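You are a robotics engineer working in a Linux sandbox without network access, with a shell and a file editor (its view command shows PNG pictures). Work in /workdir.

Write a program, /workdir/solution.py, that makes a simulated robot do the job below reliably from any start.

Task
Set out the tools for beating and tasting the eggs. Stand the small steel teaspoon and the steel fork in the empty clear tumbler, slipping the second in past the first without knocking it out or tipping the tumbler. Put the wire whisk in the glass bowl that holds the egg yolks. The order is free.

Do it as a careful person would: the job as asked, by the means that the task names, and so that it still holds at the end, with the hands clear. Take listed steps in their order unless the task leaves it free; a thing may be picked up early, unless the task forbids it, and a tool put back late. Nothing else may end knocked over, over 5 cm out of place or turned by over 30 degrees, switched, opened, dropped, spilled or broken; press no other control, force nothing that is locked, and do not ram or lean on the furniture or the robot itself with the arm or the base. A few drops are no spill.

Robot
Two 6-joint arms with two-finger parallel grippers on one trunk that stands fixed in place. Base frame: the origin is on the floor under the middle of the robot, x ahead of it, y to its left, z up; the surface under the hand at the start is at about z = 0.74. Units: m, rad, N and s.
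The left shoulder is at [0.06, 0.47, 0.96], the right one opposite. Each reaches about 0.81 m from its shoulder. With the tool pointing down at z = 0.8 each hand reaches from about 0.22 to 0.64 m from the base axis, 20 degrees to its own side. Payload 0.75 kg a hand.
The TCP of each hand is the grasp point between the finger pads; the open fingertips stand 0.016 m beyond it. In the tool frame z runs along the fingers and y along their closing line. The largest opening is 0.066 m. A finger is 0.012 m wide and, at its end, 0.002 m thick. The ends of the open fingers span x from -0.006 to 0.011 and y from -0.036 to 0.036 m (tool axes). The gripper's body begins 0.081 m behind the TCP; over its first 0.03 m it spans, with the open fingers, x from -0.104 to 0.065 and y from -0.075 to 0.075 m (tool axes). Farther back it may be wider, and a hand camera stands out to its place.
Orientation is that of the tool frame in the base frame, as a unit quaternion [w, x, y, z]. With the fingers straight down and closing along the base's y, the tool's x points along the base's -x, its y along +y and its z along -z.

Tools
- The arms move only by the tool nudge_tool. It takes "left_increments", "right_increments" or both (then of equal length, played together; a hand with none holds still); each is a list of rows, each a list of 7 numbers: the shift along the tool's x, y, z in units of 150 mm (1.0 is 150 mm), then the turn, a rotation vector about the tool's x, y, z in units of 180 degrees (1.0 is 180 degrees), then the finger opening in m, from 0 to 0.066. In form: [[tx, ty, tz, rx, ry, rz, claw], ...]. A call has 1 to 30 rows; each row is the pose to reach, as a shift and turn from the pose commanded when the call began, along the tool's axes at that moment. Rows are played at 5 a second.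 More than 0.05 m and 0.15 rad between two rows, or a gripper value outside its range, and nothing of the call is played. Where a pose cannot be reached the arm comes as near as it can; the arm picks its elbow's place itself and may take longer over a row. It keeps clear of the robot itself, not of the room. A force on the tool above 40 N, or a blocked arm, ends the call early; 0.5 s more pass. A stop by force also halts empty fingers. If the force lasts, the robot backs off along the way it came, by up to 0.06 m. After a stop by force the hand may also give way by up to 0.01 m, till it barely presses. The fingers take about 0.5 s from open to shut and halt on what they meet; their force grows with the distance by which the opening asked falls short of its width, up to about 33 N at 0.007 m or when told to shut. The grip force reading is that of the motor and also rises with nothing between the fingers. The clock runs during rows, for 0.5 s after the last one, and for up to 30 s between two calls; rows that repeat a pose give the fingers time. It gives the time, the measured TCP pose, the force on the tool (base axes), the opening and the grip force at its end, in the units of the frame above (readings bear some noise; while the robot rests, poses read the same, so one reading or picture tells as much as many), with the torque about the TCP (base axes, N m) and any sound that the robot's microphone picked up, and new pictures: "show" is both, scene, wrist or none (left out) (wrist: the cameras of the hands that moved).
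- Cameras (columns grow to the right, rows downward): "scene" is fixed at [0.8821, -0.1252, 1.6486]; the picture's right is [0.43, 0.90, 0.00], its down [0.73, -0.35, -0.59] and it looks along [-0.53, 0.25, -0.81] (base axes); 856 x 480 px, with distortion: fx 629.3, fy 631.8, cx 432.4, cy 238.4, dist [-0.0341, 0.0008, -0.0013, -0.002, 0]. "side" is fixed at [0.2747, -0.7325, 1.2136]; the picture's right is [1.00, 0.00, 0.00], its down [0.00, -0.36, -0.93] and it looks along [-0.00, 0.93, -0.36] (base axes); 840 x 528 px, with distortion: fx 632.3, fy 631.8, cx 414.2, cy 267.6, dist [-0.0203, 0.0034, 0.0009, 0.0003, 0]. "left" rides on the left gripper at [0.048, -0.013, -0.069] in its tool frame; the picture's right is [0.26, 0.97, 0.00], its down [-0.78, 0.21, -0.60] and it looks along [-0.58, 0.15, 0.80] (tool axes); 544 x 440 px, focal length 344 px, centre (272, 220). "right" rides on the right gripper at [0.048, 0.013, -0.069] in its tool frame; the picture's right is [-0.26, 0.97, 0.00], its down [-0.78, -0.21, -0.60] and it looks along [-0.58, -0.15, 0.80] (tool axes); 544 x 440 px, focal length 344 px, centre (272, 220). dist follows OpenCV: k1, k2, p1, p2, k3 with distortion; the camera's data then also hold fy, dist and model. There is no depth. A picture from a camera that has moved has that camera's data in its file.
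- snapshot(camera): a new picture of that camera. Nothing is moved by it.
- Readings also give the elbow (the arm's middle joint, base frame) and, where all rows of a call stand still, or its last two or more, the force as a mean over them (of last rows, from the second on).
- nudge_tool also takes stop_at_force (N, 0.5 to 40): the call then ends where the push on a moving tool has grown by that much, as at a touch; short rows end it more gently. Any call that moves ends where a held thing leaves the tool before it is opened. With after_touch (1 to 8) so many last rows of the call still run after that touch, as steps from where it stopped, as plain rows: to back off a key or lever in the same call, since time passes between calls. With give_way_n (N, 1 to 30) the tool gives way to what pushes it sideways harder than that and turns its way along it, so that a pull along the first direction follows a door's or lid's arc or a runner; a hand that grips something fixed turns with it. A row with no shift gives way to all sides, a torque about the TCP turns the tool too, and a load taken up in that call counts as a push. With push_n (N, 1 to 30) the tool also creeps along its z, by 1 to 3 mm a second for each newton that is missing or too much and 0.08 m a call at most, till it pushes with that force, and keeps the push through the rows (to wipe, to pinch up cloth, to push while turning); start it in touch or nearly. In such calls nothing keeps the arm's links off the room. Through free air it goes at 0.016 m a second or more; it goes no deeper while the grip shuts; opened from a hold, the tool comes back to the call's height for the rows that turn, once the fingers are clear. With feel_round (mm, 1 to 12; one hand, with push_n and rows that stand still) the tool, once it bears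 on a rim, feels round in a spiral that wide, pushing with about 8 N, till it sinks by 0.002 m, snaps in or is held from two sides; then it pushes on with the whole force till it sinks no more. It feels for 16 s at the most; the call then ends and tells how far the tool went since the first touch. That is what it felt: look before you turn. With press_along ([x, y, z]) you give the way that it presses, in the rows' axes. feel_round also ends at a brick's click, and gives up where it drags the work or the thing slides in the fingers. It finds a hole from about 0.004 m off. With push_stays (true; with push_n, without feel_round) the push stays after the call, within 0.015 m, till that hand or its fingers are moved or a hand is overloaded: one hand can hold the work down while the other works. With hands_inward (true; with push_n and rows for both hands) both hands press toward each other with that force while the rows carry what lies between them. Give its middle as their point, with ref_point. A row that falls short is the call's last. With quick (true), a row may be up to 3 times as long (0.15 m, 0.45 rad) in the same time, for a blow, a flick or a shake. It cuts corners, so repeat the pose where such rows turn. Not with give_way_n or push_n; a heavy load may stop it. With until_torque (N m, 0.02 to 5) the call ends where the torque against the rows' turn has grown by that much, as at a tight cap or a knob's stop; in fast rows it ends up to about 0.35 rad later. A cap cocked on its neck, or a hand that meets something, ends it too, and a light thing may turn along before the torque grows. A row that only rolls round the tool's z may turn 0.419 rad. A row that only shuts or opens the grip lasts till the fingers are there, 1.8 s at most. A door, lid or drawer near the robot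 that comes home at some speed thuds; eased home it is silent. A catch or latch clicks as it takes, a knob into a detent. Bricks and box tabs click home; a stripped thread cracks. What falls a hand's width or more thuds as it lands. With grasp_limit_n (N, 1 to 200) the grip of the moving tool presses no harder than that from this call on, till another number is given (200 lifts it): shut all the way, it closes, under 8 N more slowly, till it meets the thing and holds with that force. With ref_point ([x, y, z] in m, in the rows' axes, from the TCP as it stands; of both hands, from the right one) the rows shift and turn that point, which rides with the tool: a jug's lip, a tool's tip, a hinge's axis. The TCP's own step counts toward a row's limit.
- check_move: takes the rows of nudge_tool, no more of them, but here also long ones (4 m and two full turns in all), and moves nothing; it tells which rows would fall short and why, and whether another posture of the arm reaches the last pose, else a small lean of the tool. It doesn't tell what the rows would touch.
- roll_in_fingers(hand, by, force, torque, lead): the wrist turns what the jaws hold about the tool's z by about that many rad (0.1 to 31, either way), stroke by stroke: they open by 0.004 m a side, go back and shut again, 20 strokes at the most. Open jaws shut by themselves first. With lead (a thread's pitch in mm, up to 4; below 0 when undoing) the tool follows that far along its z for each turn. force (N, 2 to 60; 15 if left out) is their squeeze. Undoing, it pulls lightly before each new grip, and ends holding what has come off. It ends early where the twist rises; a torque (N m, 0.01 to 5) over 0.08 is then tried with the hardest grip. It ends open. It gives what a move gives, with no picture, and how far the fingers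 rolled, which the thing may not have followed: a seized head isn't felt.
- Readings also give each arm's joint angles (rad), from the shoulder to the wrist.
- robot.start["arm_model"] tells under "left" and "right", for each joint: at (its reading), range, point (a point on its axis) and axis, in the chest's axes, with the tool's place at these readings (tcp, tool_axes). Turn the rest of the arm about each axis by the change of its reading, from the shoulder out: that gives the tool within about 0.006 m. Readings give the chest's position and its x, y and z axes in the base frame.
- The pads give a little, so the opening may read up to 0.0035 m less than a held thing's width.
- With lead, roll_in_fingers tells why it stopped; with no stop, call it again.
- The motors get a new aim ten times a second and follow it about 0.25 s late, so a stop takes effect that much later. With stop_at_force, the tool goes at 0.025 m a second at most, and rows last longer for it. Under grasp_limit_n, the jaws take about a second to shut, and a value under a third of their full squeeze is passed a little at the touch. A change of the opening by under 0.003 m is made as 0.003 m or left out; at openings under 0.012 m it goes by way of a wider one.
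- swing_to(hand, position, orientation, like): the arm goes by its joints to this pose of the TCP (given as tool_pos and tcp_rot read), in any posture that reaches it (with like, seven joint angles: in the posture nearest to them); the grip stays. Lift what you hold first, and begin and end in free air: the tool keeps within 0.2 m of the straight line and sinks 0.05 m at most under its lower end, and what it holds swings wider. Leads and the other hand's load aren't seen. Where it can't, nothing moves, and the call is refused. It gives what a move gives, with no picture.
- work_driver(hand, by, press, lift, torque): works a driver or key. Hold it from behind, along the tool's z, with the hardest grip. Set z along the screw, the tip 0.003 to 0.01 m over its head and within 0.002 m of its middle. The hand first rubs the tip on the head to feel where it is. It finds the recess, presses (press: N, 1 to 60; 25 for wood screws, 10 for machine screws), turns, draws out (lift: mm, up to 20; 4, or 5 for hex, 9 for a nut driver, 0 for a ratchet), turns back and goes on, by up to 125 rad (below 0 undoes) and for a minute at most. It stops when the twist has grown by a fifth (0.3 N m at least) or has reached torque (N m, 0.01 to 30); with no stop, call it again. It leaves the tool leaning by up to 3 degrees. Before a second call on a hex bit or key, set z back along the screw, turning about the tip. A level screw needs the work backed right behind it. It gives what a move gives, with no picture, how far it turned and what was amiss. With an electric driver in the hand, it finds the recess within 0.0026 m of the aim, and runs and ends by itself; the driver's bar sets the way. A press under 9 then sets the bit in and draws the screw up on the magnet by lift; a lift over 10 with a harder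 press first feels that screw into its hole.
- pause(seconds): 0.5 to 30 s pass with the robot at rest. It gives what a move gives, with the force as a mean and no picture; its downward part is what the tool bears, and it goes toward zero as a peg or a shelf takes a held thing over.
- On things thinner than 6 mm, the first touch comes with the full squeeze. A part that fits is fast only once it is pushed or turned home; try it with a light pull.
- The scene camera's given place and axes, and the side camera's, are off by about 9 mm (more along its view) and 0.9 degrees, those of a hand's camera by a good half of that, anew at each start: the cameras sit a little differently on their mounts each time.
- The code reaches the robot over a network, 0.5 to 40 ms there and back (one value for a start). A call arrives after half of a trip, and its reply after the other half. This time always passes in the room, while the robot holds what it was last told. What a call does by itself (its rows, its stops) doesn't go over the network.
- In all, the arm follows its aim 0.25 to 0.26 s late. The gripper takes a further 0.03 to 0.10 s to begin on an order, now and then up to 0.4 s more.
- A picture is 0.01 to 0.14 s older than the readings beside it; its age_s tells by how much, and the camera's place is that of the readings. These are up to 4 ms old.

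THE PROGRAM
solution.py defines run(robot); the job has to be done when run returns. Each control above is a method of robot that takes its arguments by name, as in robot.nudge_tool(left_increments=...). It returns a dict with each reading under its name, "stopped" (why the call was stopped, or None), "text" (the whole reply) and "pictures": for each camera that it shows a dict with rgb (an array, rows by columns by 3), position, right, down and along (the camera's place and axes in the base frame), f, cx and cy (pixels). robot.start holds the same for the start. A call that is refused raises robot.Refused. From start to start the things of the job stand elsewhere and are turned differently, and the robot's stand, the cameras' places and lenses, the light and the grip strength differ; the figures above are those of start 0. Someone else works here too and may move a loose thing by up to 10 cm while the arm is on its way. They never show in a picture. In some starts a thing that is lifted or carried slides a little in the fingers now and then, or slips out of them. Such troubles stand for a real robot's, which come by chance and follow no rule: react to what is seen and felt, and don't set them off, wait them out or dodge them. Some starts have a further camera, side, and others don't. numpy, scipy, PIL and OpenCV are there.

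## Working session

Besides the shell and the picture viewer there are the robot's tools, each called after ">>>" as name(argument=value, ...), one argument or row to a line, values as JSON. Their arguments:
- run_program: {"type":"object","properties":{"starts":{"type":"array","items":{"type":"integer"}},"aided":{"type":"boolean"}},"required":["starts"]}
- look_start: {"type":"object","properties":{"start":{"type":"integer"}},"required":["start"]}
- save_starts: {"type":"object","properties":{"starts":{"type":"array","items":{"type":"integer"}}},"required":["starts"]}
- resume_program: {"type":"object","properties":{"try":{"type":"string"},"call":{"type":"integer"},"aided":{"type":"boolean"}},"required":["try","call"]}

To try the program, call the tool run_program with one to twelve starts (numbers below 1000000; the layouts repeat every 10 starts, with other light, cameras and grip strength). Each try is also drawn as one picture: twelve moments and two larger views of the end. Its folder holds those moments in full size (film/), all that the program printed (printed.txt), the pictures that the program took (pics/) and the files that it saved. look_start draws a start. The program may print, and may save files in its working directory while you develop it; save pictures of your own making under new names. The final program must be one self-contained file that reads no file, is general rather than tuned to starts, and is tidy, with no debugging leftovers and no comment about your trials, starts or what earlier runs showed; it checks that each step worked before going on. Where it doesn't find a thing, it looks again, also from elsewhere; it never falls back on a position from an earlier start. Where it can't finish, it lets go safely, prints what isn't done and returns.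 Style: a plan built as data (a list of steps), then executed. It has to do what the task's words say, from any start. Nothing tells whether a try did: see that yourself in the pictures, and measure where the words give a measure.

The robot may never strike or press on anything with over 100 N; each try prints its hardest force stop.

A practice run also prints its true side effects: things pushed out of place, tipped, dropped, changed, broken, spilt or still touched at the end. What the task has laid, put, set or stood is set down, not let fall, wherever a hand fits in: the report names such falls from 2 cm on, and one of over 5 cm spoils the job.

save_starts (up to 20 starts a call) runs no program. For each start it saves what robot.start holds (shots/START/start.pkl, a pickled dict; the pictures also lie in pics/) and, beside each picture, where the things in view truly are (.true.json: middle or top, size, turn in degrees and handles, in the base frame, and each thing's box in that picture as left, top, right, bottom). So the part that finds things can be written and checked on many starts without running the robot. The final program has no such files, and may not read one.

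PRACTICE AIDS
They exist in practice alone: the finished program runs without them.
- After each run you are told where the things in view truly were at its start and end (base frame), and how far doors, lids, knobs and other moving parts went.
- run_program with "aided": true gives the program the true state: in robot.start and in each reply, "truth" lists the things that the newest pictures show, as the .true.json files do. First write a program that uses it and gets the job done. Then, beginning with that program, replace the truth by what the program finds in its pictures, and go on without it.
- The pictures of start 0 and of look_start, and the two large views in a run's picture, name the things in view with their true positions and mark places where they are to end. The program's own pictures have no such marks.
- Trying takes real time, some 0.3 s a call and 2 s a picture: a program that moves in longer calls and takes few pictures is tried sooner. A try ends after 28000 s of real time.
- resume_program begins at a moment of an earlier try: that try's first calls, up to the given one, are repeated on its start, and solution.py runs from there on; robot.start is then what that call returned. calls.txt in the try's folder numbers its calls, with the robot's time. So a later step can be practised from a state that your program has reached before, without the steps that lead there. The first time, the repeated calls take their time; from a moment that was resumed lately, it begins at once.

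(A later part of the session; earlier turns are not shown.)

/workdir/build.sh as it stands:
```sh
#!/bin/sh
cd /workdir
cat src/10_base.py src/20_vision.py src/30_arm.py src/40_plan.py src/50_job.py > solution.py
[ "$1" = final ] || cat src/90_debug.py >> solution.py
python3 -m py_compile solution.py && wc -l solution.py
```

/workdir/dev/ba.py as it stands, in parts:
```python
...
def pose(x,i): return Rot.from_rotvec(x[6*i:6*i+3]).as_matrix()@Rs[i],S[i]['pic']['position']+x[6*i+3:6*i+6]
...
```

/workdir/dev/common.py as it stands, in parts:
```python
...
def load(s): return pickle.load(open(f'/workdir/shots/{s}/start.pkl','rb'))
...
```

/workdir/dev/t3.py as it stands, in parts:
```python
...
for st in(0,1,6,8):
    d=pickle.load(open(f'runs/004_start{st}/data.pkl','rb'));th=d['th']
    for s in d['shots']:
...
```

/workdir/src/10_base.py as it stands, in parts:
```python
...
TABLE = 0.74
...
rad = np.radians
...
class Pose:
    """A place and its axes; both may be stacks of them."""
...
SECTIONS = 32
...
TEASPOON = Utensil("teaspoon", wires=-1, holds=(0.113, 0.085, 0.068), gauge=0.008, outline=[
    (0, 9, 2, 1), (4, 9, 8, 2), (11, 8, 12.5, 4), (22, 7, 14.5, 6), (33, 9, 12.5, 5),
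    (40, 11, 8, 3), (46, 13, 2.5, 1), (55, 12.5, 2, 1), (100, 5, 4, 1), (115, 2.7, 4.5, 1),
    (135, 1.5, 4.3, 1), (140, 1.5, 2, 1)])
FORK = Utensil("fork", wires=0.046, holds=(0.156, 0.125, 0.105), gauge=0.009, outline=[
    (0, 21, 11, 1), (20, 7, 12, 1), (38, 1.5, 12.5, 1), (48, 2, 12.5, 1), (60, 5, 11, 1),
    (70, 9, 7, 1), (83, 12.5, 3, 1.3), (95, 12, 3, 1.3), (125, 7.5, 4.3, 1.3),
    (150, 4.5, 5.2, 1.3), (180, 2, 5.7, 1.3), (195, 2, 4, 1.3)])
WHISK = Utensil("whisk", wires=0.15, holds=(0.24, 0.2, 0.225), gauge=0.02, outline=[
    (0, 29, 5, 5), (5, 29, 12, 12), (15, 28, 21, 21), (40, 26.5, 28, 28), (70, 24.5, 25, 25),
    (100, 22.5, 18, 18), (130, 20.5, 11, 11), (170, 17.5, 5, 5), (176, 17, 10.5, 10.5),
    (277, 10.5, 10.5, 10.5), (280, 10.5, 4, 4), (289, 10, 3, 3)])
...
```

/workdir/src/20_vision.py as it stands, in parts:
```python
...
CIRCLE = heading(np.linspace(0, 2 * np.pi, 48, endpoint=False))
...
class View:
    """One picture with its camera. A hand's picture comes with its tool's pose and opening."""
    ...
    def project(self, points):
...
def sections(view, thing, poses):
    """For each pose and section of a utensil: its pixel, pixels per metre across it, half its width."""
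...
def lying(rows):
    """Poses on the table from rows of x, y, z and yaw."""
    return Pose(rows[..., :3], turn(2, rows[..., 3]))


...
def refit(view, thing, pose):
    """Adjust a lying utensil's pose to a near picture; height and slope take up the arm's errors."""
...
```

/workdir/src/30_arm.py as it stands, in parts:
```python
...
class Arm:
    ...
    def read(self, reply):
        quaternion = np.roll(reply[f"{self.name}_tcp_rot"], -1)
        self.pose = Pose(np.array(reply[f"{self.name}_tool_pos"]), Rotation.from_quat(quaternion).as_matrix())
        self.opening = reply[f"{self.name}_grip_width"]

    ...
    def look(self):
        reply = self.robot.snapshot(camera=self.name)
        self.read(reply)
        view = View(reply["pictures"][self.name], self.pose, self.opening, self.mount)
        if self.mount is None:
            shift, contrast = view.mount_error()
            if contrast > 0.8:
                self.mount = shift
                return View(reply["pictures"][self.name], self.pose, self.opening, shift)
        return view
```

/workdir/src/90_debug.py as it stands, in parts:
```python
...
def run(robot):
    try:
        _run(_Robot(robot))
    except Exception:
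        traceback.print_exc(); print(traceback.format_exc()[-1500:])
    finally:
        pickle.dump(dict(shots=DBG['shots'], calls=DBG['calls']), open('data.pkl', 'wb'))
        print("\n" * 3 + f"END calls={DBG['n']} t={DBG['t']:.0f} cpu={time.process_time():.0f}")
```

>>> run_program(
  starts=[0],
  aided=true,
)

```text
start 0: the program ran to its end; ended at 8 s after 4 calls; force stops 0; side effects: none; picture: runs/011_start0/film.png
truly, at the start (base frame, m): teaspoon middle [0.325, 0.049, 0.747], turned 95.0 degrees; tumbler top [0.401, 0.081, 0.752], turned 4.0 degrees; fork middle [0.344, -0.087, 0.751], turned 12.0 degrees; whisk middle [0.36, -0.17, 0.767], turned 0.0 degrees; glass bowl middle [0.583, 0.321, 0.783], turned 0.0 degrees; tumbler middle [0.401, 0.081, 0.786], turned 4.0 degrees; burnt crumb middle [0.256, 0.32, 0.743], turned 95.0 degrees; clean paper towel middle [0.378, 0.305, 0.74], its own corners [[0.264, 0.19, 0.74], [0.492, 0.19, 0.74], [0.492, 0.42, 0.74], [0.264, 0.42, 0.74]], 100% lying open; stained paper towel middle [0.358, 0.338, 0.741], its own corners [[0.233, 0.223, 0.74], [0.483, 0.225, 0.741], [0.482, 0.453, 0.74], [0.23, 0.451, 0.74]], 100% lying open; piece of mozzarella middle [0.573, 0.009, 0.754], turned 114.0 degrees
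truly, at the end (base frame, m): teaspoon middle [0.325, 0.049, 0.747], turned 95.0 degrees; tumbler top [0.401, 0.081, 0.752], turned 4.0 degrees; fork middle [0.344, -0.087, 0.751], turned 12.0 degrees; whisk middle [0.36, -0.17, 0.767], turned 0.0 degrees; glass bowl middle [0.583, 0.321, 0.783], turned 0.0 degrees; bacon rasher middle [0.33, 0.557, 0.764]; bacon rasher middle [0.318, 0.6, 0.765]; cast-iron skillet middle [0.36, 0.67, 0.783], turned 73.0 degrees; bacon rasher middle [0.4, 0.575, 0.765]; cling film middle [0.537, 0.511, 0.817], turned -7.0 degrees; bacon rasher middle [0.347, 0.636, 0.765]; round wooden board middle [0.345, 0.608, 0.748], turned 20.0 degrees; bacon rasher middle [0.361, 0.675, 0.764]; basting brush middle [0.639, 0.543, 0.837], turned -11.0 degrees; tumbler middle [0.401, 0.081, 0.786], turned 4.0 degrees; stained paper towel middle [0.358, 0.338, 0.741], its own corners [[0.233, 0.223, 0.74], [0.483, 0.225, 0.741], [0.482, 0.453, 0.74], [0.23, 0.451, 0.74]], 100% lying open
[0 0s]    TRUE teaspoon [0.325, 0.049, 0.747] yaw 95.0 tilt 0
[0 0s]    TRUE fork [0.344, -0.087, 0.751] yaw 12.0 tilt 0
[0 0s]    TRUE whisk [0.36, -0.17, 0.767] yaw 0.0 tilt 0
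[0 0s]    TRUE glass bowl [0.583, 0.321, 0.783] yaw 0.0 tilt 0
[0 0s]    TRUE tumbler [0.401, 0.081, 0.786] yaw 4.0 tilt 0
[0 0s] survey()
[1 0s]  find_vessel(tumbler, [ 0.18 -0.6   0.75  0.5 ]) -> ([0.388 0.102 0.843], 1.000) [0.9s]
[1 0s]  find_vessel(bowl of yolks, [ 0.18 -0.6   0.75  0.5 ]) -> ([0.578 0.332 0.842], 0.907) [0.4s]
[1 0s]  travel(left, <[0.3  0.52 1.08] yaw180 sl-0>)
[2 5s]  travel(right, <[ 0.36  -0.203  1.003] yaw-90 sl-0>)
Traceback (most recent call last):
  File "solution.py", line 1104, in run
    _run(_Robot(robot))
    ~~~~^^^^^^^^^^^^^^^
  File "solution.py", line 994, in run
    found = job.survey()
  File "solution.py", line 1038, in wrapper
    r = fn(*a, **k)
  File "solution.py", line 845, in survey
    for view in self.views():
                ~~~~~~~~~~^^
  File "solution.py", line 840, in views
    yield arm.look()
          ~~~~~~~~^^
  File "solution.py", line 549, in look
    self.read(reply)
    ~~~~~~~~~^^^^^^^
  File "solution.py", line 454, in read
    quaternion = np.roll(reply[f"{self.name}_tcp_rot"], -1)
                         ~~~~~^^^^^^^^^^^^^^^^^^^^^^^^
KeyError: 'right_tcp_rot'
Traceback (most recent call last):
  File "solution.py", line 1104, in run
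    _run(_Robot(robot))
    ~~~~^^^^^^^^^^^^^^^
  File "solution.py", line 994, in run
    found = job.survey()
  File "solution.py", line 1038, in wrapper
    r = fn(*a, **k)
  File "solution.py", line 845, in survey
    for view in self.views():
                ~~~~~~~~~~^^
  File "solution.py", line 840, in views
    yield arm.look()
          ~~~~~~~~^^
  File "solution.py", line 549, in look
    self.read(reply)
    ~~~~~~~~~^^^^^^^
  File "solution.py", line 454, in read
    quaternion = np.roll(reply[f"{self.name}_tcp_rot"], -1)
                         ~~~~~^^^^^^^^^^^^^^^^^^^^^^^^
KeyError: 'right_tcp_rot'




END calls=4 t=8 cpu=2
```

```bash
cd /workdir; python3 - <<'E'
p='src/30_arm.py';s=open(p).read()
s=s.replace('''        reply = self.robot.snapshot(camera=self.name)
        self.read(reply)
''','''        reply = self.robot.nudge_tool(show="wrist", **{f"{self.name}_increments": [[0.0] * 6 + [self.claw]]})
        self.read(reply)
''')
open(p,'w').write(s)
p='src/90_debug.py';s=open(p).read()
s=s.replace("traceback.print_exc(); print","print")
open(p,'w').write(s)
E
./build.sh
```

```text
1109 solution.py
```

>>> run_program(
  starts=[0],
  aided=true,
)

```text
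start 0: the program ran to its end; ended at 236 s after 166 calls; force stops 1, the hardest at 40 N; side effects: none; picture: runs/012_start0/film.png
truly, at the start (base frame, m): teaspoon middle [0.325, 0.049, 0.747], turned 95.0 degrees; tumbler top [0.401, 0.081, 0.752], turned 4.0 degrees; fork middle [0.344, -0.087, 0.751], turned 12.0 degrees; whisk middle [0.36, -0.17, 0.767], turned 0.0 degrees; glass bowl middle [0.583, 0.321, 0.783], turned 0.0 degrees; tumbler middle [0.401, 0.081, 0.786], turned 4.0 degrees; burnt crumb middle [0.256, 0.32, 0.743], turned 95.0 degrees; clean paper towel middle [0.378, 0.305, 0.74], its own corners [[0.264, 0.19, 0.74], [0.492, 0.19, 0.74], [0.492, 0.42, 0.74], [0.264, 0.42, 0.74]], 100% lying open; stained paper towel middle [0.358, 0.338, 0.741], its own corners [[0.233, 0.223, 0.74], [0.483, 0.225, 0.741], [0.482, 0.453, 0.74], [0.23, 0.451, 0.74]], 100% lying open; piece of mozzarella middle [0.573, 0.009, 0.754], turned 114.0 degrees
truly, at the end (base frame, m): teaspoon middle [0.411, 0.108, 0.815], turned -160.0 degrees; tumbler top [0.401, 0.081, 0.752], turned 4.0 degrees; fork middle [0.403, 0.112, 0.83], turned -94.0 degrees; whisk middle [0.531, 0.323, 0.826], turned -1.0 degrees; glass bowl middle [0.583, 0.321, 0.783], turned 0.0 degrees; bacon rasher middle [0.33, 0.557, 0.764]; bacon rasher middle [0.318, 0.6, 0.765]; cast-iron skillet middle [0.36, 0.67, 0.783], turned 73.0 degrees; bacon rasher middle [0.4, 0.575, 0.765]; cling film middle [0.537, 0.511, 0.817], turned -7.0 degrees; bacon rasher middle [0.347, 0.636, 0.765]; round wooden board middle [0.345, 0.608, 0.748], turned 20.0 degrees; bacon rasher middle [0.361, 0.675, 0.764]; basting brush middle [0.639, 0.543, 0.837], turned -11.0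 degrees; stained paper towel middle [0.358, 0.338, 0.741], its own corners [[0.233, 0.223, 0.74], [0.483, 0.225, 0.741], [0.482, 0.453, 0.74], [0.23, 0.451, 0.74]], 100% lying open; sauce tub middle [0.571, 0.507, 0.785], turned -7.0 degrees
 [1.5s]
[137 204s]   left.steer p=[ 0.284 -0.029  0.805] lag=[-2.  2.  2.] w=0.066 F=[-9.0, 17.7, 3.5] err [-4.222  2.456 -5.039] 1.0deg
[138 204s]   refit(whisk, <[ 0.347 -0.146  0.744] yaw-63 sl0>) -> (0.836, <[ 0.342 -0.146  0.742] yaw-64 sl1>) [0.1s]
[139 206s]   left.steer p=[ 0.297 -0.057  0.771] lag=[-3.  1.  1.] w=0.0451 F=[-10.0, 21.4, 4.5] err [-0.744 -0.373 -0.705] 0.4deg
[140 207s]   refit(whisk, <[ 0.342 -0.146  0.742] yaw-64 sl1>) -> (0.808, <[ 0.342 -0.142  0.74 ] yaw-63 sl2>) [0.1s]
[141 208s]   left.steer p=[ 0.299 -0.056  0.766] lag=[-1. -1. -3.] w=0.0451 F=[4.8, -12.3, 1.0] err [ 1.265 -2.189 -4.6  ] 0.2deg
[145 210s]   left.touch_down p=[ 0.299 -0.057  0.764] lag=[-0. -2. -2.] w=0.0451 F=[3.9, -8.7, -0.7] (0.754)
[146 211s]   refit(whisk, <[ 0.342 -0.142  0.74 ] yaw-63 sl2>) -> (0.798, <[ 0.341 -0.141  0.741] yaw-63 sl1>) [0.1s]
[147 213s]   left.set_fingers p=[ 0.299 -0.055  0.763] lag=[-0. -0. -3.] w=0.0197 F=[7.2, -17.8, 2.6] (0.000)
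[148 214s]      TRUE whisk [0.343, -0.127, 0.808] yaw -61.0 tilt 2
[148 214s]  deliver(bowl of yolks, E(az0), [0.578 0.322 0.833])
[148 214s]   travel(left, <[0.436 0.322 1.021] yaw180 sl20>)
[149 218s]       TRUE whisk [0.516, 0.323, 0.958] yaw 1.0 tilt 35
[150 219s]      TRUE whisk [0.513, 0.326, 0.933] yaw 1.0 tilt 35
[150 219s]   left.steer p=[0.435 0.323 0.982] lag=[  1.   0. -12.] w=0.0196 F=[23.4, -7.8, 2.2] err [-1.194  1.087  1.   ] 0.9deg
[153 222s]      TRUE whisk [0.516, 0.325, 0.908] yaw 2.0 tilt 33
[153 222s]   left.steer p=[0.435 0.322 0.955] lag=[ 0. -0. -4.] w=0.0196 F=[12.6, -3.9, 3.1] err [-0.394 -0.413  8.55 ] 1.4deg
[156 224s]      TRUE whisk [0.517, 0.324, 0.874] yaw 1.0 tilt 32
[156 224s]   left.steer p=[0.436 0.321 0.92 ] lag=[ 1. -1.  4.] w=0.0196 F=[3.8, -1.4, 6.4] err [ 0.306 -0.813  8.2  ] 1.5deg
[159 227s]      TRUE whisk [0.514, 0.325, 0.833] yaw 2.0 tilt 34
[159 227s]   left.steer p=[0.435 0.322 0.882] lag=[-0. -1.  3.] w=0.0196 F=[-0.3, 0.0, 4.4] err [-0.694 -0.313 -0.   ] 0.5deg
[162 229s]      TRUE whisk [0.531, 0.323, 0.826] yaw -1.0 tilt 23
[162 229s]   left.set_fingers p=[0.435 0.322 0.881] lag=[-0. -1.  3.] w=0.0445 F=[-5.3, 1.4, 2.5] (0.045)
[163 232s]   left.steer p=[0.449 0.322 1.001] lag=[ -1.  -1. -16.] w=0.0445 F=[-4.2, 1.2, -8.7] err [ -0.987   0.087 -18.273] 2.3deg
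[164 233s]   left.set_fingers p=[0.449 0.322 1.002] lag=[ -1.  -1. -14.] w=0.0656 F=[-2.5, -0.4, -8.5] (0.066)
[165 234s] travel(left, <[0.3  0.52 1.08] yaw180 sl-0>)



END calls=166 t=236 cpu=35
```

```bash
cd /workdir; cut -c1-210 runs/012_start0/printed.txt | head -150
```

```text
[0 0s]    TRUE teaspoon [0.325, 0.049, 0.747] yaw 95.0 tilt 0
[0 0s]    TRUE fork [0.344, -0.087, 0.751] yaw 12.0 tilt 0
[0 0s]    TRUE whisk [0.36, -0.17, 0.767] yaw 0.0 tilt 0
[0 0s]    TRUE glass bowl [0.583, 0.321, 0.783] yaw 0.0 tilt 0
[0 0s]    TRUE tumbler [0.401, 0.081, 0.786] yaw 4.0 tilt 0
[0 0s] survey()
[1 0s]  find_vessel(tumbler, [ 0.18 -0.6   0.75  0.5 ]) -> ([0.388 0.102 0.843], 1.000) [0.7s]
[1 0s]  find_vessel(bowl of yolks, [ 0.18 -0.6   0.75  0.5 ]) -> ([0.578 0.332 0.842], 0.907) [0.2s]
[1 0s]  travel(left, <[0.3  0.52 1.08] yaw180 sl-0>)
[2 4s]  travel(right, <[ 0.36  -0.203  1.003] yaw-90 sl-0>)
[4 8s]  mount_error() -> ([-0.002 -0.002  0.004], 0.761) [0.0s]
[4 8s]  identify((teaspoon, fork, whisk), [ 0.18 -0.6   0.75  0.5 ]) -> {teaspoon:(0.907, <[0.331 0.045 0.739] yaw94 sl0>), fork:(0.886, <[ 0.346 -0.097  0.75 ] yaw12 sl0>), whisk:(0.922, <[ 0.365 -0.177  0.746
[4 8s] survey -> (tumbler, bowl of yolks, teaspoon, fork)
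[4 8s] put(teaspoon, tumbler)
[4 8s]  direct(teaspoon, tumbler) -> (0.997, G(right teaspoon s=0.113 a=12 r=0 k=0), E(az-150)) [0.1s]
[4 8s]  sight(G(right teaspoon s=0.113 a=12 r=0 k=0), tumbler, E(az-150))
[4 8s]   travel(right, <[0.346 0.084 0.966] yaw30 sl61>)
[6 18s]   right.steer p=[0.346 0.089 0.935] lag=[ 1.  1. 12.] w=0.066 F=[0.1, 4.7, 6.3] err [0.798 4.894 8.989] 0.8deg
[7 19s]   mount_error() -> ([-0.001 -0.003  0.003], 0.806) [0.1s]
[7 19s]   find_vessel(tumbler, [0.322 0.045 0.442 0.165]) -> ([0.398 0.085 0.833], 0.792) [0.1s]
[7 19s]  sight -> [0.398 0.085 0.833]
[7 19s]  pick(G(right teaspoon s=0.113 a=12 r=0 k=0))
[7 19s]   travel(right, <[ 0.338 -0.051  0.867] yaw-86 sl-12>)
[9 24s]   identify((teaspoon, fork, whisk), [ 0.161 -0.125  0.501  0.215]) -> {teaspoon:(0.884, <[0.327 0.048 0.743] yaw95 sl0>)} [4.9s]
[10 30s]   right.steer p=[ 0.334 -0.032  0.825] lag=[-0. -3.  4.] w=0.066 F=[-9.8, -16.2, 2.6] err [ 0.768 -4.019 15.922] 0.7deg
[11 30s]   refit(teaspoon, <[0.327 0.048 0.743] yaw95 sl0>) -> (0.935, <[0.325 0.049 0.743] yaw95 sl-0>) [0.1s]
[12 32s]   right.steer p=[0.33  0.003 0.774] lag=[ 1. -2.  4.] w=0.033 F=[-10.6, -17.1, 3.0] err [ 0.79  -0.004  0.121] 0.5deg
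[13 33s]   refit(teaspoon, <[0.325 0.049 0.743] yaw95 sl-0>) -> (0.932, <[0.324 0.05  0.743] yaw95 sl-0>) [0.1s]
[22 40s]   right.touch_down p=[0.331 0.005 0.757] lag=[ 2. -0.  6.] w=0.0326 F=[-5.0, -10.4, 7.4] (0.760)
[23 40s]   refit(teaspoon, <[0.324 0.05  0.743] yaw95 sl-0>) -> (0.922, <[0.324 0.051 0.742] yaw95 sl1>) [0.1s]
[24 42s]      TRUE teaspoon [0.328, 0.049, 0.747] yaw 95.0 tilt 2
[24 42s]   right.set_fingers p=[0.331 0.005 0.757] lag=[2. 0. 6.] w=0.008 F=[-3.5, -6.9, 5.8] (0.000)
[25 43s]      TRUE teaspoon [0.323, 0.043, 0.79] yaw 95.0 tilt 4
[25 43s]  deliver(tumbler, E(az-150), [0.398 0.085 0.833])
[25 43s]   travel(right, <[0.412 0.094 1.012] yaw30 sl62>)
[26 48s]       TRUE teaspoon [0.414, 0.089, 0.965] yaw -155.0 tilt 76
[27 50s]      TRUE teaspoon [0.413, 0.091, 0.929] yaw -152.0 tilt 77
[27 50s]   right.steer p=[0.413 0.095 0.98 ] lag=[ 2. -1. 11.] w=0.008 F=[2.3, 4.8, 5.3] err [0.278 1.429 7.616] 0.5deg
[30 53s]      TRUE teaspoon [0.411, 0.089, 0.883] yaw -152.0 tilt 76
[30 53s]   right.steer p=[0.411 0.094 0.934] lag=[ 2.  0. 10.] w=0.008 F=[-0.4, 0.1, 3.0] err [ 0.097  0.979 -1.384] 0.2deg
[33 55s]      TRUE teaspoon [0.41, 0.087, 0.85] yaw -152.0 tilt 76
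[33 55s]   right.steer p=[0.409 0.092 0.901] lag=[ 3.  1. 10.] w=0.008 F=[1.9, 2.7, 4.8] err [0.815 0.729 1.616] 0.3deg
[36 58s]      TRUE teaspoon [0.407, 0.085, 0.819] yaw -152.0 tilt 76
[36 58s]   right.steer p=[0.406 0.092 0.871] lag=[ 2.  2. 12.] w=0.008 F=[2.9, 5.4, 5.9] err [-0.826  0.929  2.716] 0.2deg
[39 60s]      TRUE teaspoon [0.412, 0.087, 0.807] yaw -152.0 tilt 54
[39 60s]   right.set_fingers p=[0.406 0.091 0.87 ] lag=[ 2.  2. 12.] w=0.033 F=[0.8, 1.1, -1.1] (0.033)
[40 62s]   right.steer p=[0.362 0.062 0.9  ] lag=[  2.  -0. -14.] w=0.033 F=[7.1, 18.8, -6.8] err [  0.362  -2.493 -26.364] 2.4deg
[41 63s]   right.set_fingers p=[0.361 0.061 0.9  ] lag=[  1.  -1. -14.] w=0.066 F=[7.4, 18.0, -7.6] (0.066)
[42 64s] put(fork, tumbler)
[42 64s]  direct(fork, tumbler) -> (0.950, G(right fork s=0.156 a=2 r=0 k=0), E(az-90)) [0.2s]
[42 64s]  sight(G(right fork s=0.156 a=2 r=0 k=0), tumbler, E(az-90))
[42 64s]   travel(right, <[0.377 0.082 0.991] yaw90 sl71>)
[46 76s]   right.steer p=[0.38  0.084 0.97 ] lag=[ 1.  1. 10.] w=0.066 F=[1.6, 3.4, 6.0] err [ 2.99   1.885 18.757] 1.8deg
[47 77s]   find_vessel(tumbler, [0.322 0.045 0.442 0.165]) -> ([0.392 0.08  0.826], 0.896) [0.1s]
[47 77s]  sight -> [0.392 0.08  0.826]
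[47 77s]  pick(G(right fork s=0.156 a=2 r=0 k=0))
[47 77s]   travel(right, <[ 0.239 -0.12   0.866] yaw-168 sl-2>)
[49 82s]   identify((fork, whisk), [ 0.176 -0.267  0.516  0.073]) -> {fork:(0.911, <[ 0.344 -0.091  0.749] yaw12 sl0>), whisk:(0.778, <[ 0.334 -0.173  0.748] yaw-1 sl0>)} [3.0s]
[50 86s]   right.steer p=[ 0.253 -0.112  0.826] lag=[-3. -1.  5.] w=0.066 F=[-6.0, -10.1, 4.6] err [-3.875 -1.649 11.265] 1.0deg
[51 87s]   refit(fork, <[ 0.344 -0.091  0.749] yaw12 sl0>) -> (0.969, <[ 0.346 -0.088  0.747] yaw13 sl0>) [0.1s]
[52 88s]   right.steer p=[ 0.287 -0.102  0.778] lag=[-3. -1.  5.] w=0.034 F=[-7.8, -12.9, 4.9] err [-0.653 -0.331  0.894] 0.4deg
[53 89s]   refit(fork, <[ 0.346 -0.088  0.747] yaw13 sl0>) -> (0.985, <[ 0.343 -0.088  0.745] yaw13 sl2>) [0.1s]
[62 96s]   right.touch_down p=[ 0.289 -0.1    0.757] lag=[-1.  0.  3.] w=0.0343 F=[-8.2, -11.4, 4.2] (0.759)
[63 97s]   refit(fork, <[ 0.343 -0.088  0.745] yaw13 sl2>) -> (0.966, <[ 0.348 -0.086  0.741] yaw13 sl0>) [0.1s]
[64 98s]   right.set_fingers p=[ 0.29  -0.099  0.757] lag=[0. 2. 3.] w=0.0095 F=[-4.7, -6.9, 2.7] (0.000)
[65 100s]      TRUE fork [0.34, -0.095, 0.804] yaw 12.0 tilt 2
[65 100s]  deliver(tumbler, E(az-90), [0.392 0.08  0.826])
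[65 100s]   travel(right, <[0.386 0.121 1.039] yaw90 sl71>)
[66 106s]       TRUE fork [0.394, 0.106, 0.996] yaw -89.0 tilt 74
[67 108s]      TRUE fork [0.395, 0.106, 0.948] yaw -92.0 tilt 74
[67 108s]   right.steer p=[0.388 0.121 1.001] lag=[ 2. -0. 10.] w=0.0095 F=[2.1, 1.7, 4.5] err [1.62  0.018 1.168] 0.4deg
[70 110s]      TRUE fork [0.394, 0.104, 0.912] yaw -93.0 tilt 73
[70 110s]   right.steer p=[0.386 0.12  0.966] lag=[ 1.  1. 11.] w=0.0095 F=[3.6, 2.8, 4.4] err [-0.38   1.418  2.568] 0.1deg
[73 113s]      TRUE teaspoon [0.413, 0.096, 0.809] yaw -167.0 tilt 58
[73 113s]      TRUE fork [0.394, 0.102, 0.872] yaw -92.0 tilt 73
[73 113s]   right.steer p=[0.386 0.119 0.926] lag=[0. 3. 9.] w=0.0095 F=[2.1, 4.2, 4.9] err [-0.88   2.118 -0.932] 0.3deg
[76 115s]      TRUE teaspoon [0.412, 0.103, 0.813] yaw -164.0 tilt 67
[76 115s]      TRUE fork [0.396, 0.097, 0.843] yaw -92.0 tilt 72
[76 115s]   right.steer p=[0.388 0.116 0.896] lag=[ 1.  3. 10.] w=0.0095 F=[1.9, 4.4, 3.6] err [1.02  0.718 0.668] 0.2deg
[79 118s]      TRUE teaspoon [0.411, 0.108, 0.815] yaw -160.0 tilt 71
[79 118s]      TRUE fork [0.403, 0.112, 0.83] yaw -94.0 tilt 58
[79 118s]   right.set_fingers p=[0.388 0.115 0.895] lag=[1. 3. 9.] w=0.0345 F=[-1.6, -2.2, -1.4] (0.034)
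[80 120s]   right.steer p=[0.384 0.058 0.919] lag=[ -1.   3. -17.] w=0.0345 F=[12.0, 16.0, -7.3] err [ -2.28   -0.267 -25.722] 2.1deg
[81 121s]   right.set_fingers p=[0.385 0.057 0.919] lag=[ -0.   2. -17.] w=0.066 F=[9.0, 12.5, -7.3] (0.066)
[82 122s] put(whisk, bowl of yolks)
[82 122s]  direct(whisk, bowl of yolks) -> (-2.230, G(left whisk s=0.240 a=12 r=0 k=0), E(az0)) [0.1s]
[82 122s]  stopover(whisk, bowl of yolks, ((0.997, G(right whisk s=0.200 a=12 r=0 k=0)), () -> (0.997, G(right whisk s=0.200 a=12 r=0 k=0), <[ 0.355 -0.15   0.74 ] yaw-60 sl0>) [2.9s]
[82 122s]  pick(G(right whisk s=0.200 a=12 r=0 k=0))
[82 122s]   travel(right, <[ 0.256 -0.178  0.867] yaw-179 sl-12>)
[84 130s]   identify((whisk), [ 0.195 -0.347  0.535 -0.007]) -> {whisk:(0.851, <[ 0.383 -0.172  0.738] yaw1 sl0>)} [1.5s]
[85 133s]   right.steer p=[ 0.29  -0.177  0.812] lag=[-2. -1.  3.] w=0.066 F=[-8.9, -10.4, 4.1] err [-4.256 -3.502  7.835] 0.4deg
[86 133s]   refit(whisk, <[ 0.383 -0.172  0.738] yaw1 sl0>) -> (0.876, <[ 0.38  -0.171  0.736] yaw1 sl-4>) [0.1s]
[87 135s]   right.steer p=[ 0.323 -0.171  0.772] lag=[-2.  0.  4.] w=0.0451 F=[-8.9, -9.5, 5.6] err [-0.253  1.033  1.417] 0.3deg
[88 136s]   refit(whisk, <[ 0.38  -0.171  0.736] yaw1 sl-4>) -> (0.827, <[ 0.381 -0.172  0.728] yaw0 sl-2>) [0.1s]
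[97 143s]      STOPPED stopped in row 1 (right hand): the force on the tool passed its limit at 40 N (the readings are from after the stop); the commanded pose is now the measured one
whisk: the right arm was stopped: stopped in row 1 (right hand): the force on the tool passed its limit at 40 N (the readings are from after the stop); the commanded pose is now the measured one
[98 145s] survey()
[99 145s]  find_vessel(tumbler, [ 0.18 -0.6   0.75  0.5 ]) -> ([0.388 0.102 0.842], 0.979) [0.6s]
[99 145s]  find_vessel(bowl of yolks, [ 0.18 -0.6   0.75  0.5 ]) -> ([0.578 0.333 0.842], 0.902) [0.2s]
[99 145s]  travel(right, <[ 0.36  -0.203  1.003] yaw-90 sl-0>)
[101 150s]  find_vessel(tumbler, [ 0.18 -0.6   0.75  0.5 ]) -> ([0.408 0.076 0.83 ], 0.979) [0.2s]
[101 150s]  identify((whisk), [ 0.18 -0.6   0.75  0.5 ]) -> {whisk:(0.925, <[ 0.367 -0.176  0.743] yaw1 sl0>)} [1.5s]
[101 150s] survey -> (tumbler, bowl of yolks, whisk)
[101 150s] put(whisk, bowl of yolks)
[101 150s]  direct(whisk, bowl of yolks) -> (-2.230, G(left whisk s=0.240 a=12 r=0 k=0), E(az0)) [0.1s]
[101 150s]  stopover(whisk, bowl of yolks, ((0.997, G(right whisk s=0.200 a=12 r=0 k=0)), () -> (0.997, G(right whisk s=0.200 a=12 r=0 k=0), <[ 0.355 -0.15   0.74 ] yaw-60 sl0>) [2.7s]
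[101 150s]  pick(G(right whisk s=0.200 a=12 r=0 k=0))
[101 150s]   travel(right, <[ 0.258 -0.177  0.867] yaw-179 sl-12>)
[103 159s]   identify((whisk), [ 0.197 -0.346  0.537 -0.006]) -> {whisk:(0.822, <[ 0.369 -0.172  0.745] yaw1 sl0>)} [1.5s]
[104 161s]   right.steer p=[ 0.279 -0.171  0.822] lag=[-0.  1.  6.] w=0.066 F=[-2.1, -2.4, 5.0] err [-0.849  2.925  9.943] 1.5deg
[105 162s]   refit(whisk, <[ 0.369 -0.172  0.745] yaw1 sl0>) -> (0.857, <[ 0.365 -0.171  0.746] yaw1 sl3>) [0.1s]
[106 164s]   right.steer p=[ 0.304 -0.175  0.771] lag=[-1. -2.  3.] w=0.0451 F=[-7.0, -10.0, 6.0] err [-1.601 -2.835 -2.411] 0.5deg
[107 165s]   refit(whisk, <[ 0.365 -0.171  0.746] yaw1 sl3>) -> (0.838, <[ 0.376 -0.169  0.74 ] yaw1 sl1>) [0.2s]
[108 166s]   right.steer p=[ 0.316 -0.169  0.77 ] lag=[-1.  0.  3.] w=0.0451 F=[-8.6, -11.4, 2.8] err [-0.372  1.736  0.1  ] 0.3deg
[114 170s]   right.touch_down p=[ 0.317 -0.169  0.758] lag=[-1.  0.  0.] w=0.0452 F=[-7.1, -7.4, 3.2] (0.756)
[115 171s]   refit(whisk, <[ 0.376 -0.169  0.74 ] yaw1 sl1>) -> (0.825, <[ 0.378 -0.171  0.738] yaw1 sl-1>) [0.1s]
[116 172s]   right.set_fingers p=[ 0.317 -0.169  0.758] lag=[-1.  0.  0.] w=0.0179 F=[-6.1, -7.4, 1.2] (0.000)
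[117 174s]      TRUE whisk [0.357, -0.174, 0.822] yaw 0.0 tilt 1
[117 174s]  set_down(<[ 0.355 -0.15   0.74 ] yaw-60 sl0>)
[117 174s]   travel(right, <[ 0.324 -0.097  0.817] yaw120 sl-14>)
[118 176s]       TRUE whisk [0.346, -0.138, 0.826] yaw -60.0 tilt 1
[119 177s]      TRUE whisk [0.344, -0.137, 0.785] yaw -61.0 tilt 2
[119 177s]   right.steer p=[ 0.323 -0.097  0.777] lag=[-0. -2.  4.] w=0.0179 F=[-6.1, -12.9, 5.3] err [-0.922 -0.335  2.447] 0.5deg
[120 178s]      TRUE whisk [0.344, -0.136, 0.782] yaw -61.0 tilt 2
[121 179s]      TRUE whisk [0.345, -0.136, 0.779] yaw -61.0 tilt 2
[122 180s]      TRUE whisk [0.345, -0.136, 0.776] yaw -61.0 tilt 2
[124 181s]      TRUE whisk [0.345, -0.135, 0.771] yaw -61.0 tilt 1
[126 182s]      TRUE whisk [0.346, -0.135, 0.767] yaw -61.0 tilt 1
[128 184s]   right.touch_down p=[ 0.325 -0.095  0.759] lag=[2. 0. 5.] w=0.0179 F=[-3.7, -7.1, 6.8] (0.757)
[129 186s]   right.set_fingers p=[ 0.325 -0.095  0.759] lag=[ 1. -0.  5.] w=0.0445 F=[2.8, 4.9, 0.6] (0.045)
[130 187s]  direct(whisk, bowl of yolks) -> (0.997, G(left whisk s=0.240 a=12 r=0 k=0), E(az0)) [0.2s]
[130 187s]  sight(G(left whisk s=0.240 a=12 r=0 k=0), bowl of yolks, E(az0))
[130 187s]   travel(right, <[ 0.3  -0.52  1.08] yaw180 sl-0>)
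[131 192s]   travel(left, <[0.44  0.342 1.053] yaw180 sl21>)
[133 195s]   left.steer p=[0.442 0.34  1.02 ] lag=[-0.  0.  5.] w=0.066 F=[4.2, -1.2, 6.3] err [ 2.604 -2.175  6.001] 0.5deg
[134 196s]   mount_error() -> ([-0.004 -0.005 -0.004], 0.638) [0.0s]
[134 196s]   find_vessel(bowl of yolks, [0.512 0.282 0.632 0.402]) -> ([0.578 0.322 0.833], 0.811) [0.1s]
[134 196s]  sight -> [0.578 0.322 0.833]
[134 196s]  pick(G(left whisk s=0.240 a=12 r=0 k=0))
[134 196s]   travel(left, <[ 0.281 -0.021  0.867] yaw120 sl-12>)
[136 201s]   mount_error() -> ([-0.004 -0.006 -0.004], 0.900) [0.0s]
[136 201s]   identify((whisk), [ 0.185 -0.32   0.525  0.02 ]) -> {whisk:(0.804, <[ 0.347 -0.146  0.744] yaw-63 sl0>)} [1.5s]
[137 204s]   left.steer p=[ 0.284 -0.029  0.805] lag=[-2.  2.  2.] w=0.066 F=[-9.0, 17.7, 3.5] err [-4.222  2.456 -5.039] 1.0deg
[138 204s]   refit(whisk, <[ 0.347 -0.146  0.744] yaw-63 sl0>) -> (0.836, <[ 0.342 -0.146  0.742] yaw-64 sl1>) [0.1s]
[139 206s]   left.steer p=[ 0.297 -0.057  0.771] lag=[-3.  1.  1.] w=0.0451 F=[-10.0, 21.4, 4.5] err [-0.744 -0.373 -0.705] 0.4deg
[140 207s]   refit(whisk, <[ 0.342 -0.146  0.742] yaw-64 sl1>) -> (0.808, <[ 0.342 -0.142  0.74 ] yaw-63 sl2>) [0.1s]
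[141 208s]   left.steer p=[ 0.299 -0.056  0.766] lag=[-1. -1. -3.] w=0.0451 F=[4.8, -12.3, 1.0] err [ 1.265 -2.189 -4.6  ] 0.2deg
[145 210s]   left.touch_down p=[ 0.299 -0.057  0.764] lag=[-0. -2. -2.] w=0.0451 F=[3.9, -8.7, -0.7] (0.754)
[146 211s]   refit(whisk, <[ 0.342 -0.142  0.74 ] yaw-63 sl2>) -> (0.798, <[ 0.341 -0.141  0.741] yaw-63 sl1>) [0.1s]
[147 213s]   left.set_fingers p=[ 0.299 -0.055  0.763] lag=[-0. -0. -3.] w=0.0197 F=[7.2, -17.8, 2.6] (0.000)
```

View /workdir/runs/012_start0/film.png

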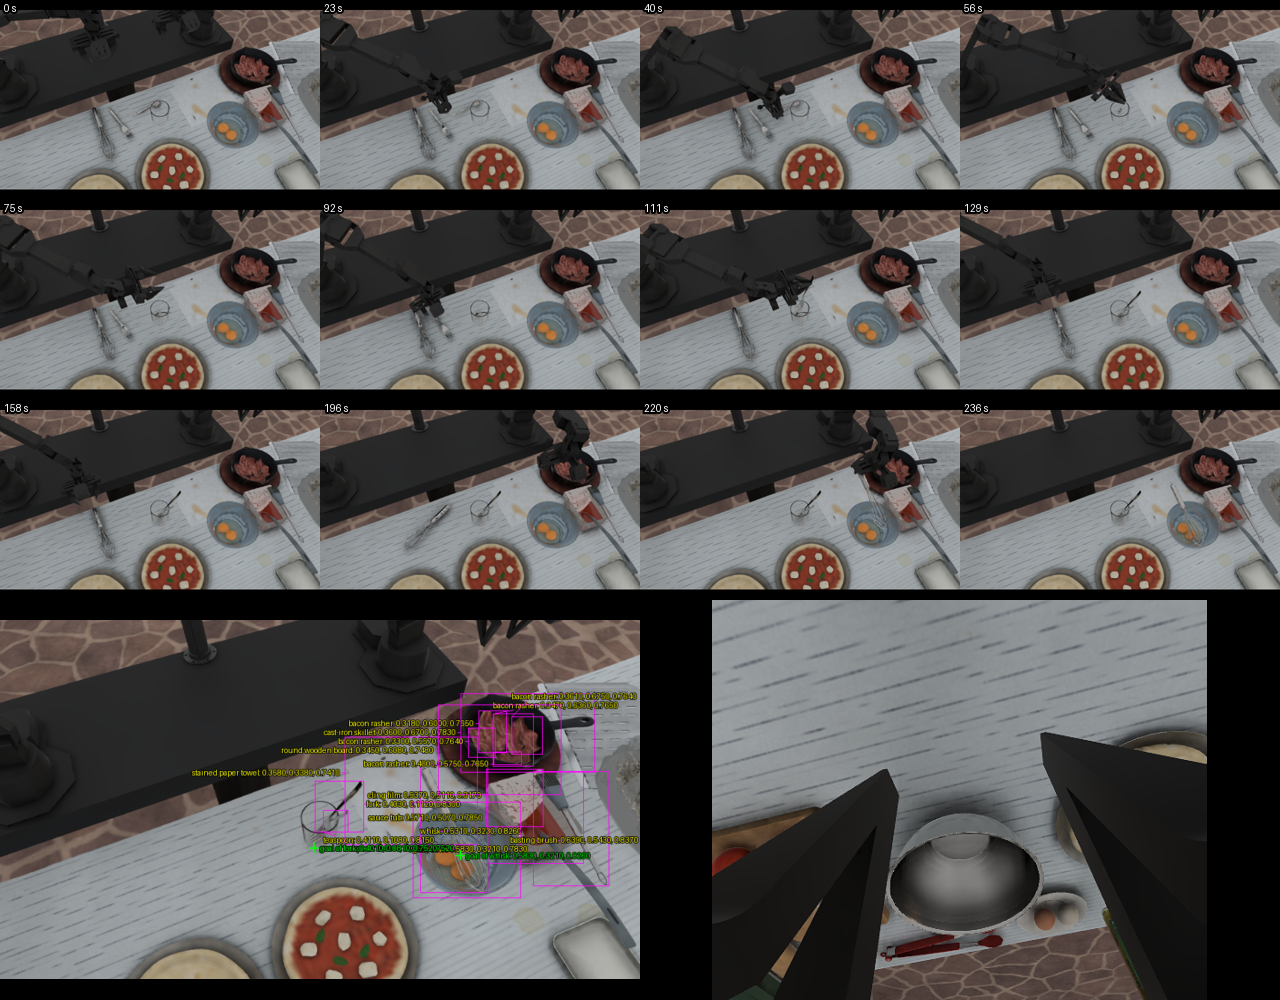

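```bash
cd /workdir; cat > dev/rl.py <<'E'
import sys,time,pickle,types,glob,os;sys.path.insert(0,'/workdir/dev')
exec(''.join(open('/workdir/src/'+f).read() for f in('10_base.py','20_vision.py','30_arm.py','40_plan.py')))
np.set_printoptions(precision=3,suppress=True,linewidth=170)
TH={t.name:t for t in(TEASPOON,FORK,WHISK)}
def rundir(r): return glob.glob(f'/workdir/runs/{r}*')[0]
def shots(r):
    d=rundir(r);S=pickle.load(open(d+'/data.pkl','rb'))['shots']
    for s in S: s['file']=f"{d}/pics/{s['n']:03d}_{s['cam']}.png";s['run']=os.path.basename(d)
    return S
def shot(r,n,cam=None): return next(s for s in shots(r) if s['n']==n and (cam is None or s['cam']==cam))
def view(s):
    pic=dict(s['pic'],rgb=cv2.imread(s['file'])[...,::-1].copy())
    if s['p'] is None: v=View(pic)
    else: v=View(pic,Pose(np.array(s['p']),Rotation.from_quat(np.roll(s['q'],-1)).as_matrix()),s['w'],s['mount'])
    v.bgr=pic['rgb'][...,::-1].copy();return v
def draw(v,thing,pose,col=(0,255,0),im=None):
    im=v.bgr if im is None else im
    m,st,h=sections(v,thing,Pose(pose.p[None],pose.R[None]))
    for k in(-1,1):
        for u in (m+k*h[...,None]*st)[0,:SECTIONS]: cv2.circle(im,tuple(np.round(u).astype(int)),1,col,-1)
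    return im
def ring(v,rim,r,col=(255,0,255)):
    for u in v.project(rim+CIRCLE*r): cv2.circle(v.bgr,tuple(np.round(u).astype(int)),1,col,-1)
def tile(out,ims,cols=4,sc=0.7,labels=None):
    ims=[cv2.resize(i,None,fx=sc,fy=sc,interpolation=cv2.INTER_AREA if sc<1 else cv2.INTER_CUBIC) for i in ims]
    h=max(i.shape[0] for i in ims);w=max(i.shape[1] for i in ims);W=np.zeros((-(-len(ims)//cols)*h,cols*w,3),np.uint8)
    for k,i in enumerate(ims):
        if labels: cv2.putText(i,str(labels[k]),(3,12),0,0.42,(0,255,255),1)
        W[k//cols*h:k//cols*h+i.shape[0],k%cols*w:k%cols*w+i.shape[1]]=i
    cv2.imwrite(f'/workdir/pics/{out}.png',W)
def true_lying(s,name):
    t=s['truth'][name];return lying(np.r_[t['centre'][:2],TABLE,rad(t['yaw'])])
E
ls runs/012_start0/pics | grep png | tr '\n' ' '; cat > dev/v1.py <<'E'
exec(open('/workdir/dev/rl.py').read())
ims=[];lab=[]
for n in(84,86,88,103,105,107,115,136,138,140,146,134):
    s=shot('012',n);v=view(s);p=true_lying(s,'whisk');sc,q=refit(v,WHISK,p);draw(v,WHISK,p,(0,0,255));draw(v,WHISK,q);ims.append(v.bgr);lab.append(f'{n} {sc:.2f} {q.p-p.p}')
tile('m1',ims,labels=lab)
E
python3 dev/v1.py
```

```text
000_left.png 000_right.png 000_scene.png 000_side.png 001_scene.png 005_right.png 009_right.png 012_right.png 015_right.png 017_right.png 028_right.png 035_right.png 036_scene.png 038_right.png 039_scene.png 041_right.png 042_scene.png 044_right.png 045_scene.png 050_right.png 057_right.png 060_right.png 062_right.png 065_right.png 076_right.png 083_right.png 084_scene.png 086_right.png 087_scene.png 089_right.png 090_scene.png 092_right.png 093_scene.png 097_right.png 100_right.png 102_right.png 104_right.png 117_scene.png 119_right.png 122_right.png 124_right.png 126_right.png 135_right.png 156_left.png 159_left.png 161_left.png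 163_left.png 170_left.png 176_left.png 177_scene.png 179_left.png 180_scene.png 182_left.png 183_scene.png 185_left.png 186_scene.png 190_left.png [ WARN:0@0.367] global loadsave.cpp:275 findDecoder imread_('/workdir/runs/012_start0/pics/084_right.png'): can't open/read file: check file path/integrity
Traceback (most recent call last):
  File "/workdir/dev/v1.py", line 4, in <module>
    s=shot('012',n);v=view(s);p=true_lying(s,'whisk');sc,q=refit(v,WHISK,p);draw(v,WHISK,p,(0,0,255));draw(v,WHISK,q);ims.append(v.bgr);lab.append(f'{n} {sc:.2f} {q.p-p.p}')
                      ~~~~^^^
  File "<string>", line 12, in view
TypeError: 'NoneType' object is not subscriptable
```

View /workdir/pics/m1.png

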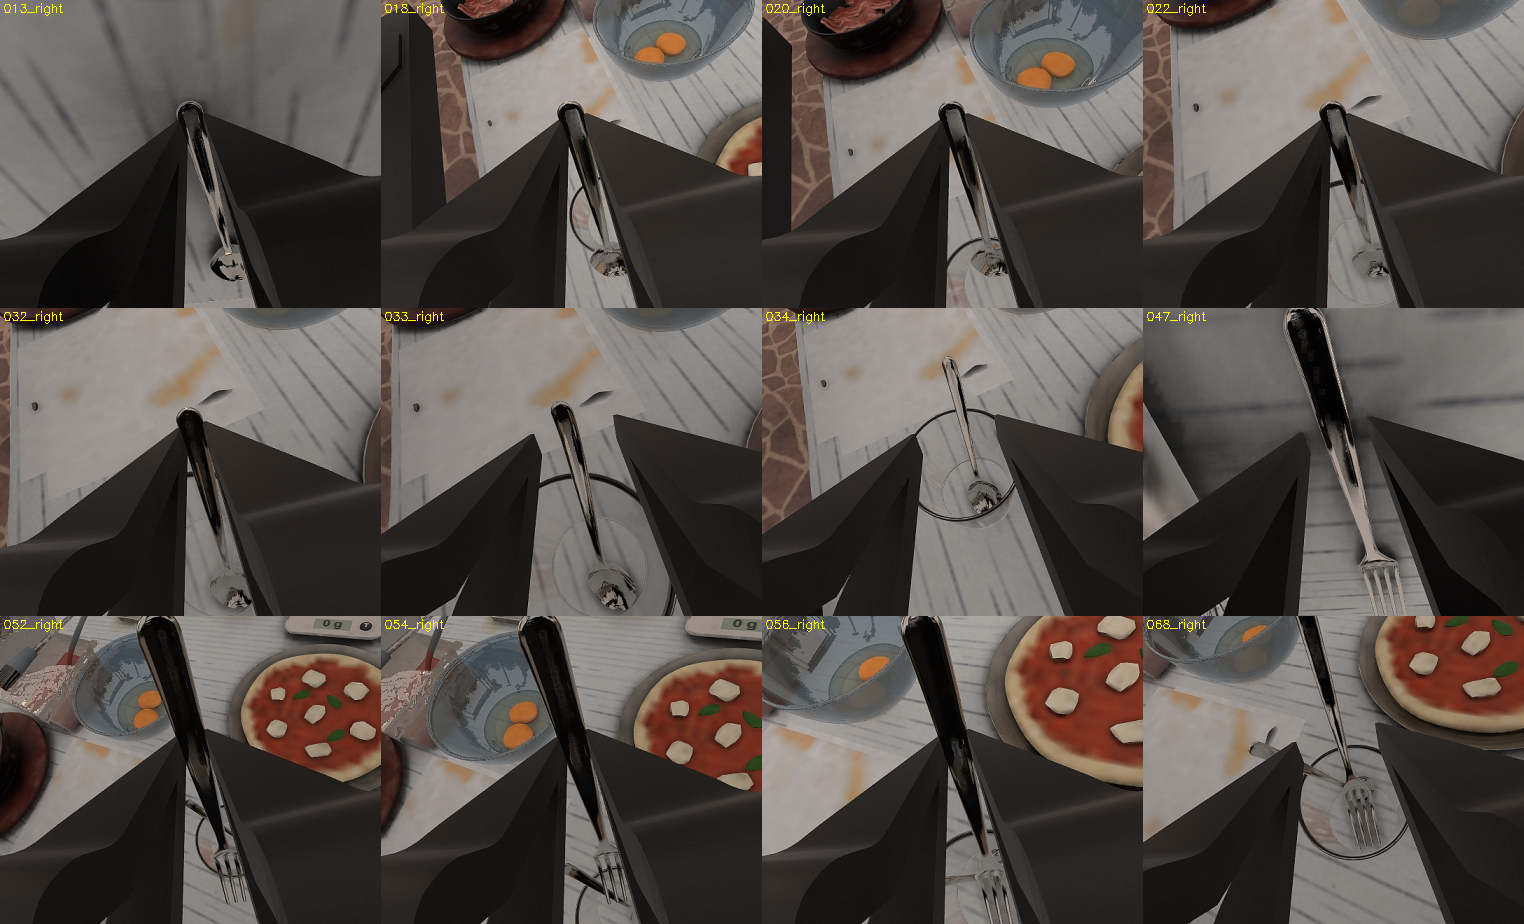

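```bash
cd /workdir; python3 - <<'E'
p='dev/rl.py';s=open(p).read()
s=s.replace("""    for s in S: s['file']=f"{d}/pics/{s['n']:03d}_{s['cam']}.png";s['run']=os.path.basename(d)""",
"""    for cam in('left','right','scene','side'):
        F=sorted(glob.glob(f'{d}/pics/*_{cam}.png'),key=lambda f:int(os.path.basename(f).split('_')[0]));C=[s for s in S if s['cam']==cam]
        if len(F)!=len(C): print('mismatch',d,cam,len(F),len(C))
        for s,f in zip(C,F): s['file']=f;s['run']=os.path.basename(d)""")
open(p,'w').write(s)
E
python3 dev/v1.py; head -12 runs/012_start0/calls.txt
```

```text
1 0.1 s snapshot
2 4.4 s nudge_tool
3 7.5 s nudge_tool
4 8.2 s nudge_tool
5 16.7 s nudge_tool
6 18.0 s nudge_tool
7 18.7 s nudge_tool
8 23.1 s nudge_tool
9 23.9 s nudge_tool
10 29.6 s nudge_tool
11 30.3 s nudge_tool
12 32.1 s nudge_tool
```

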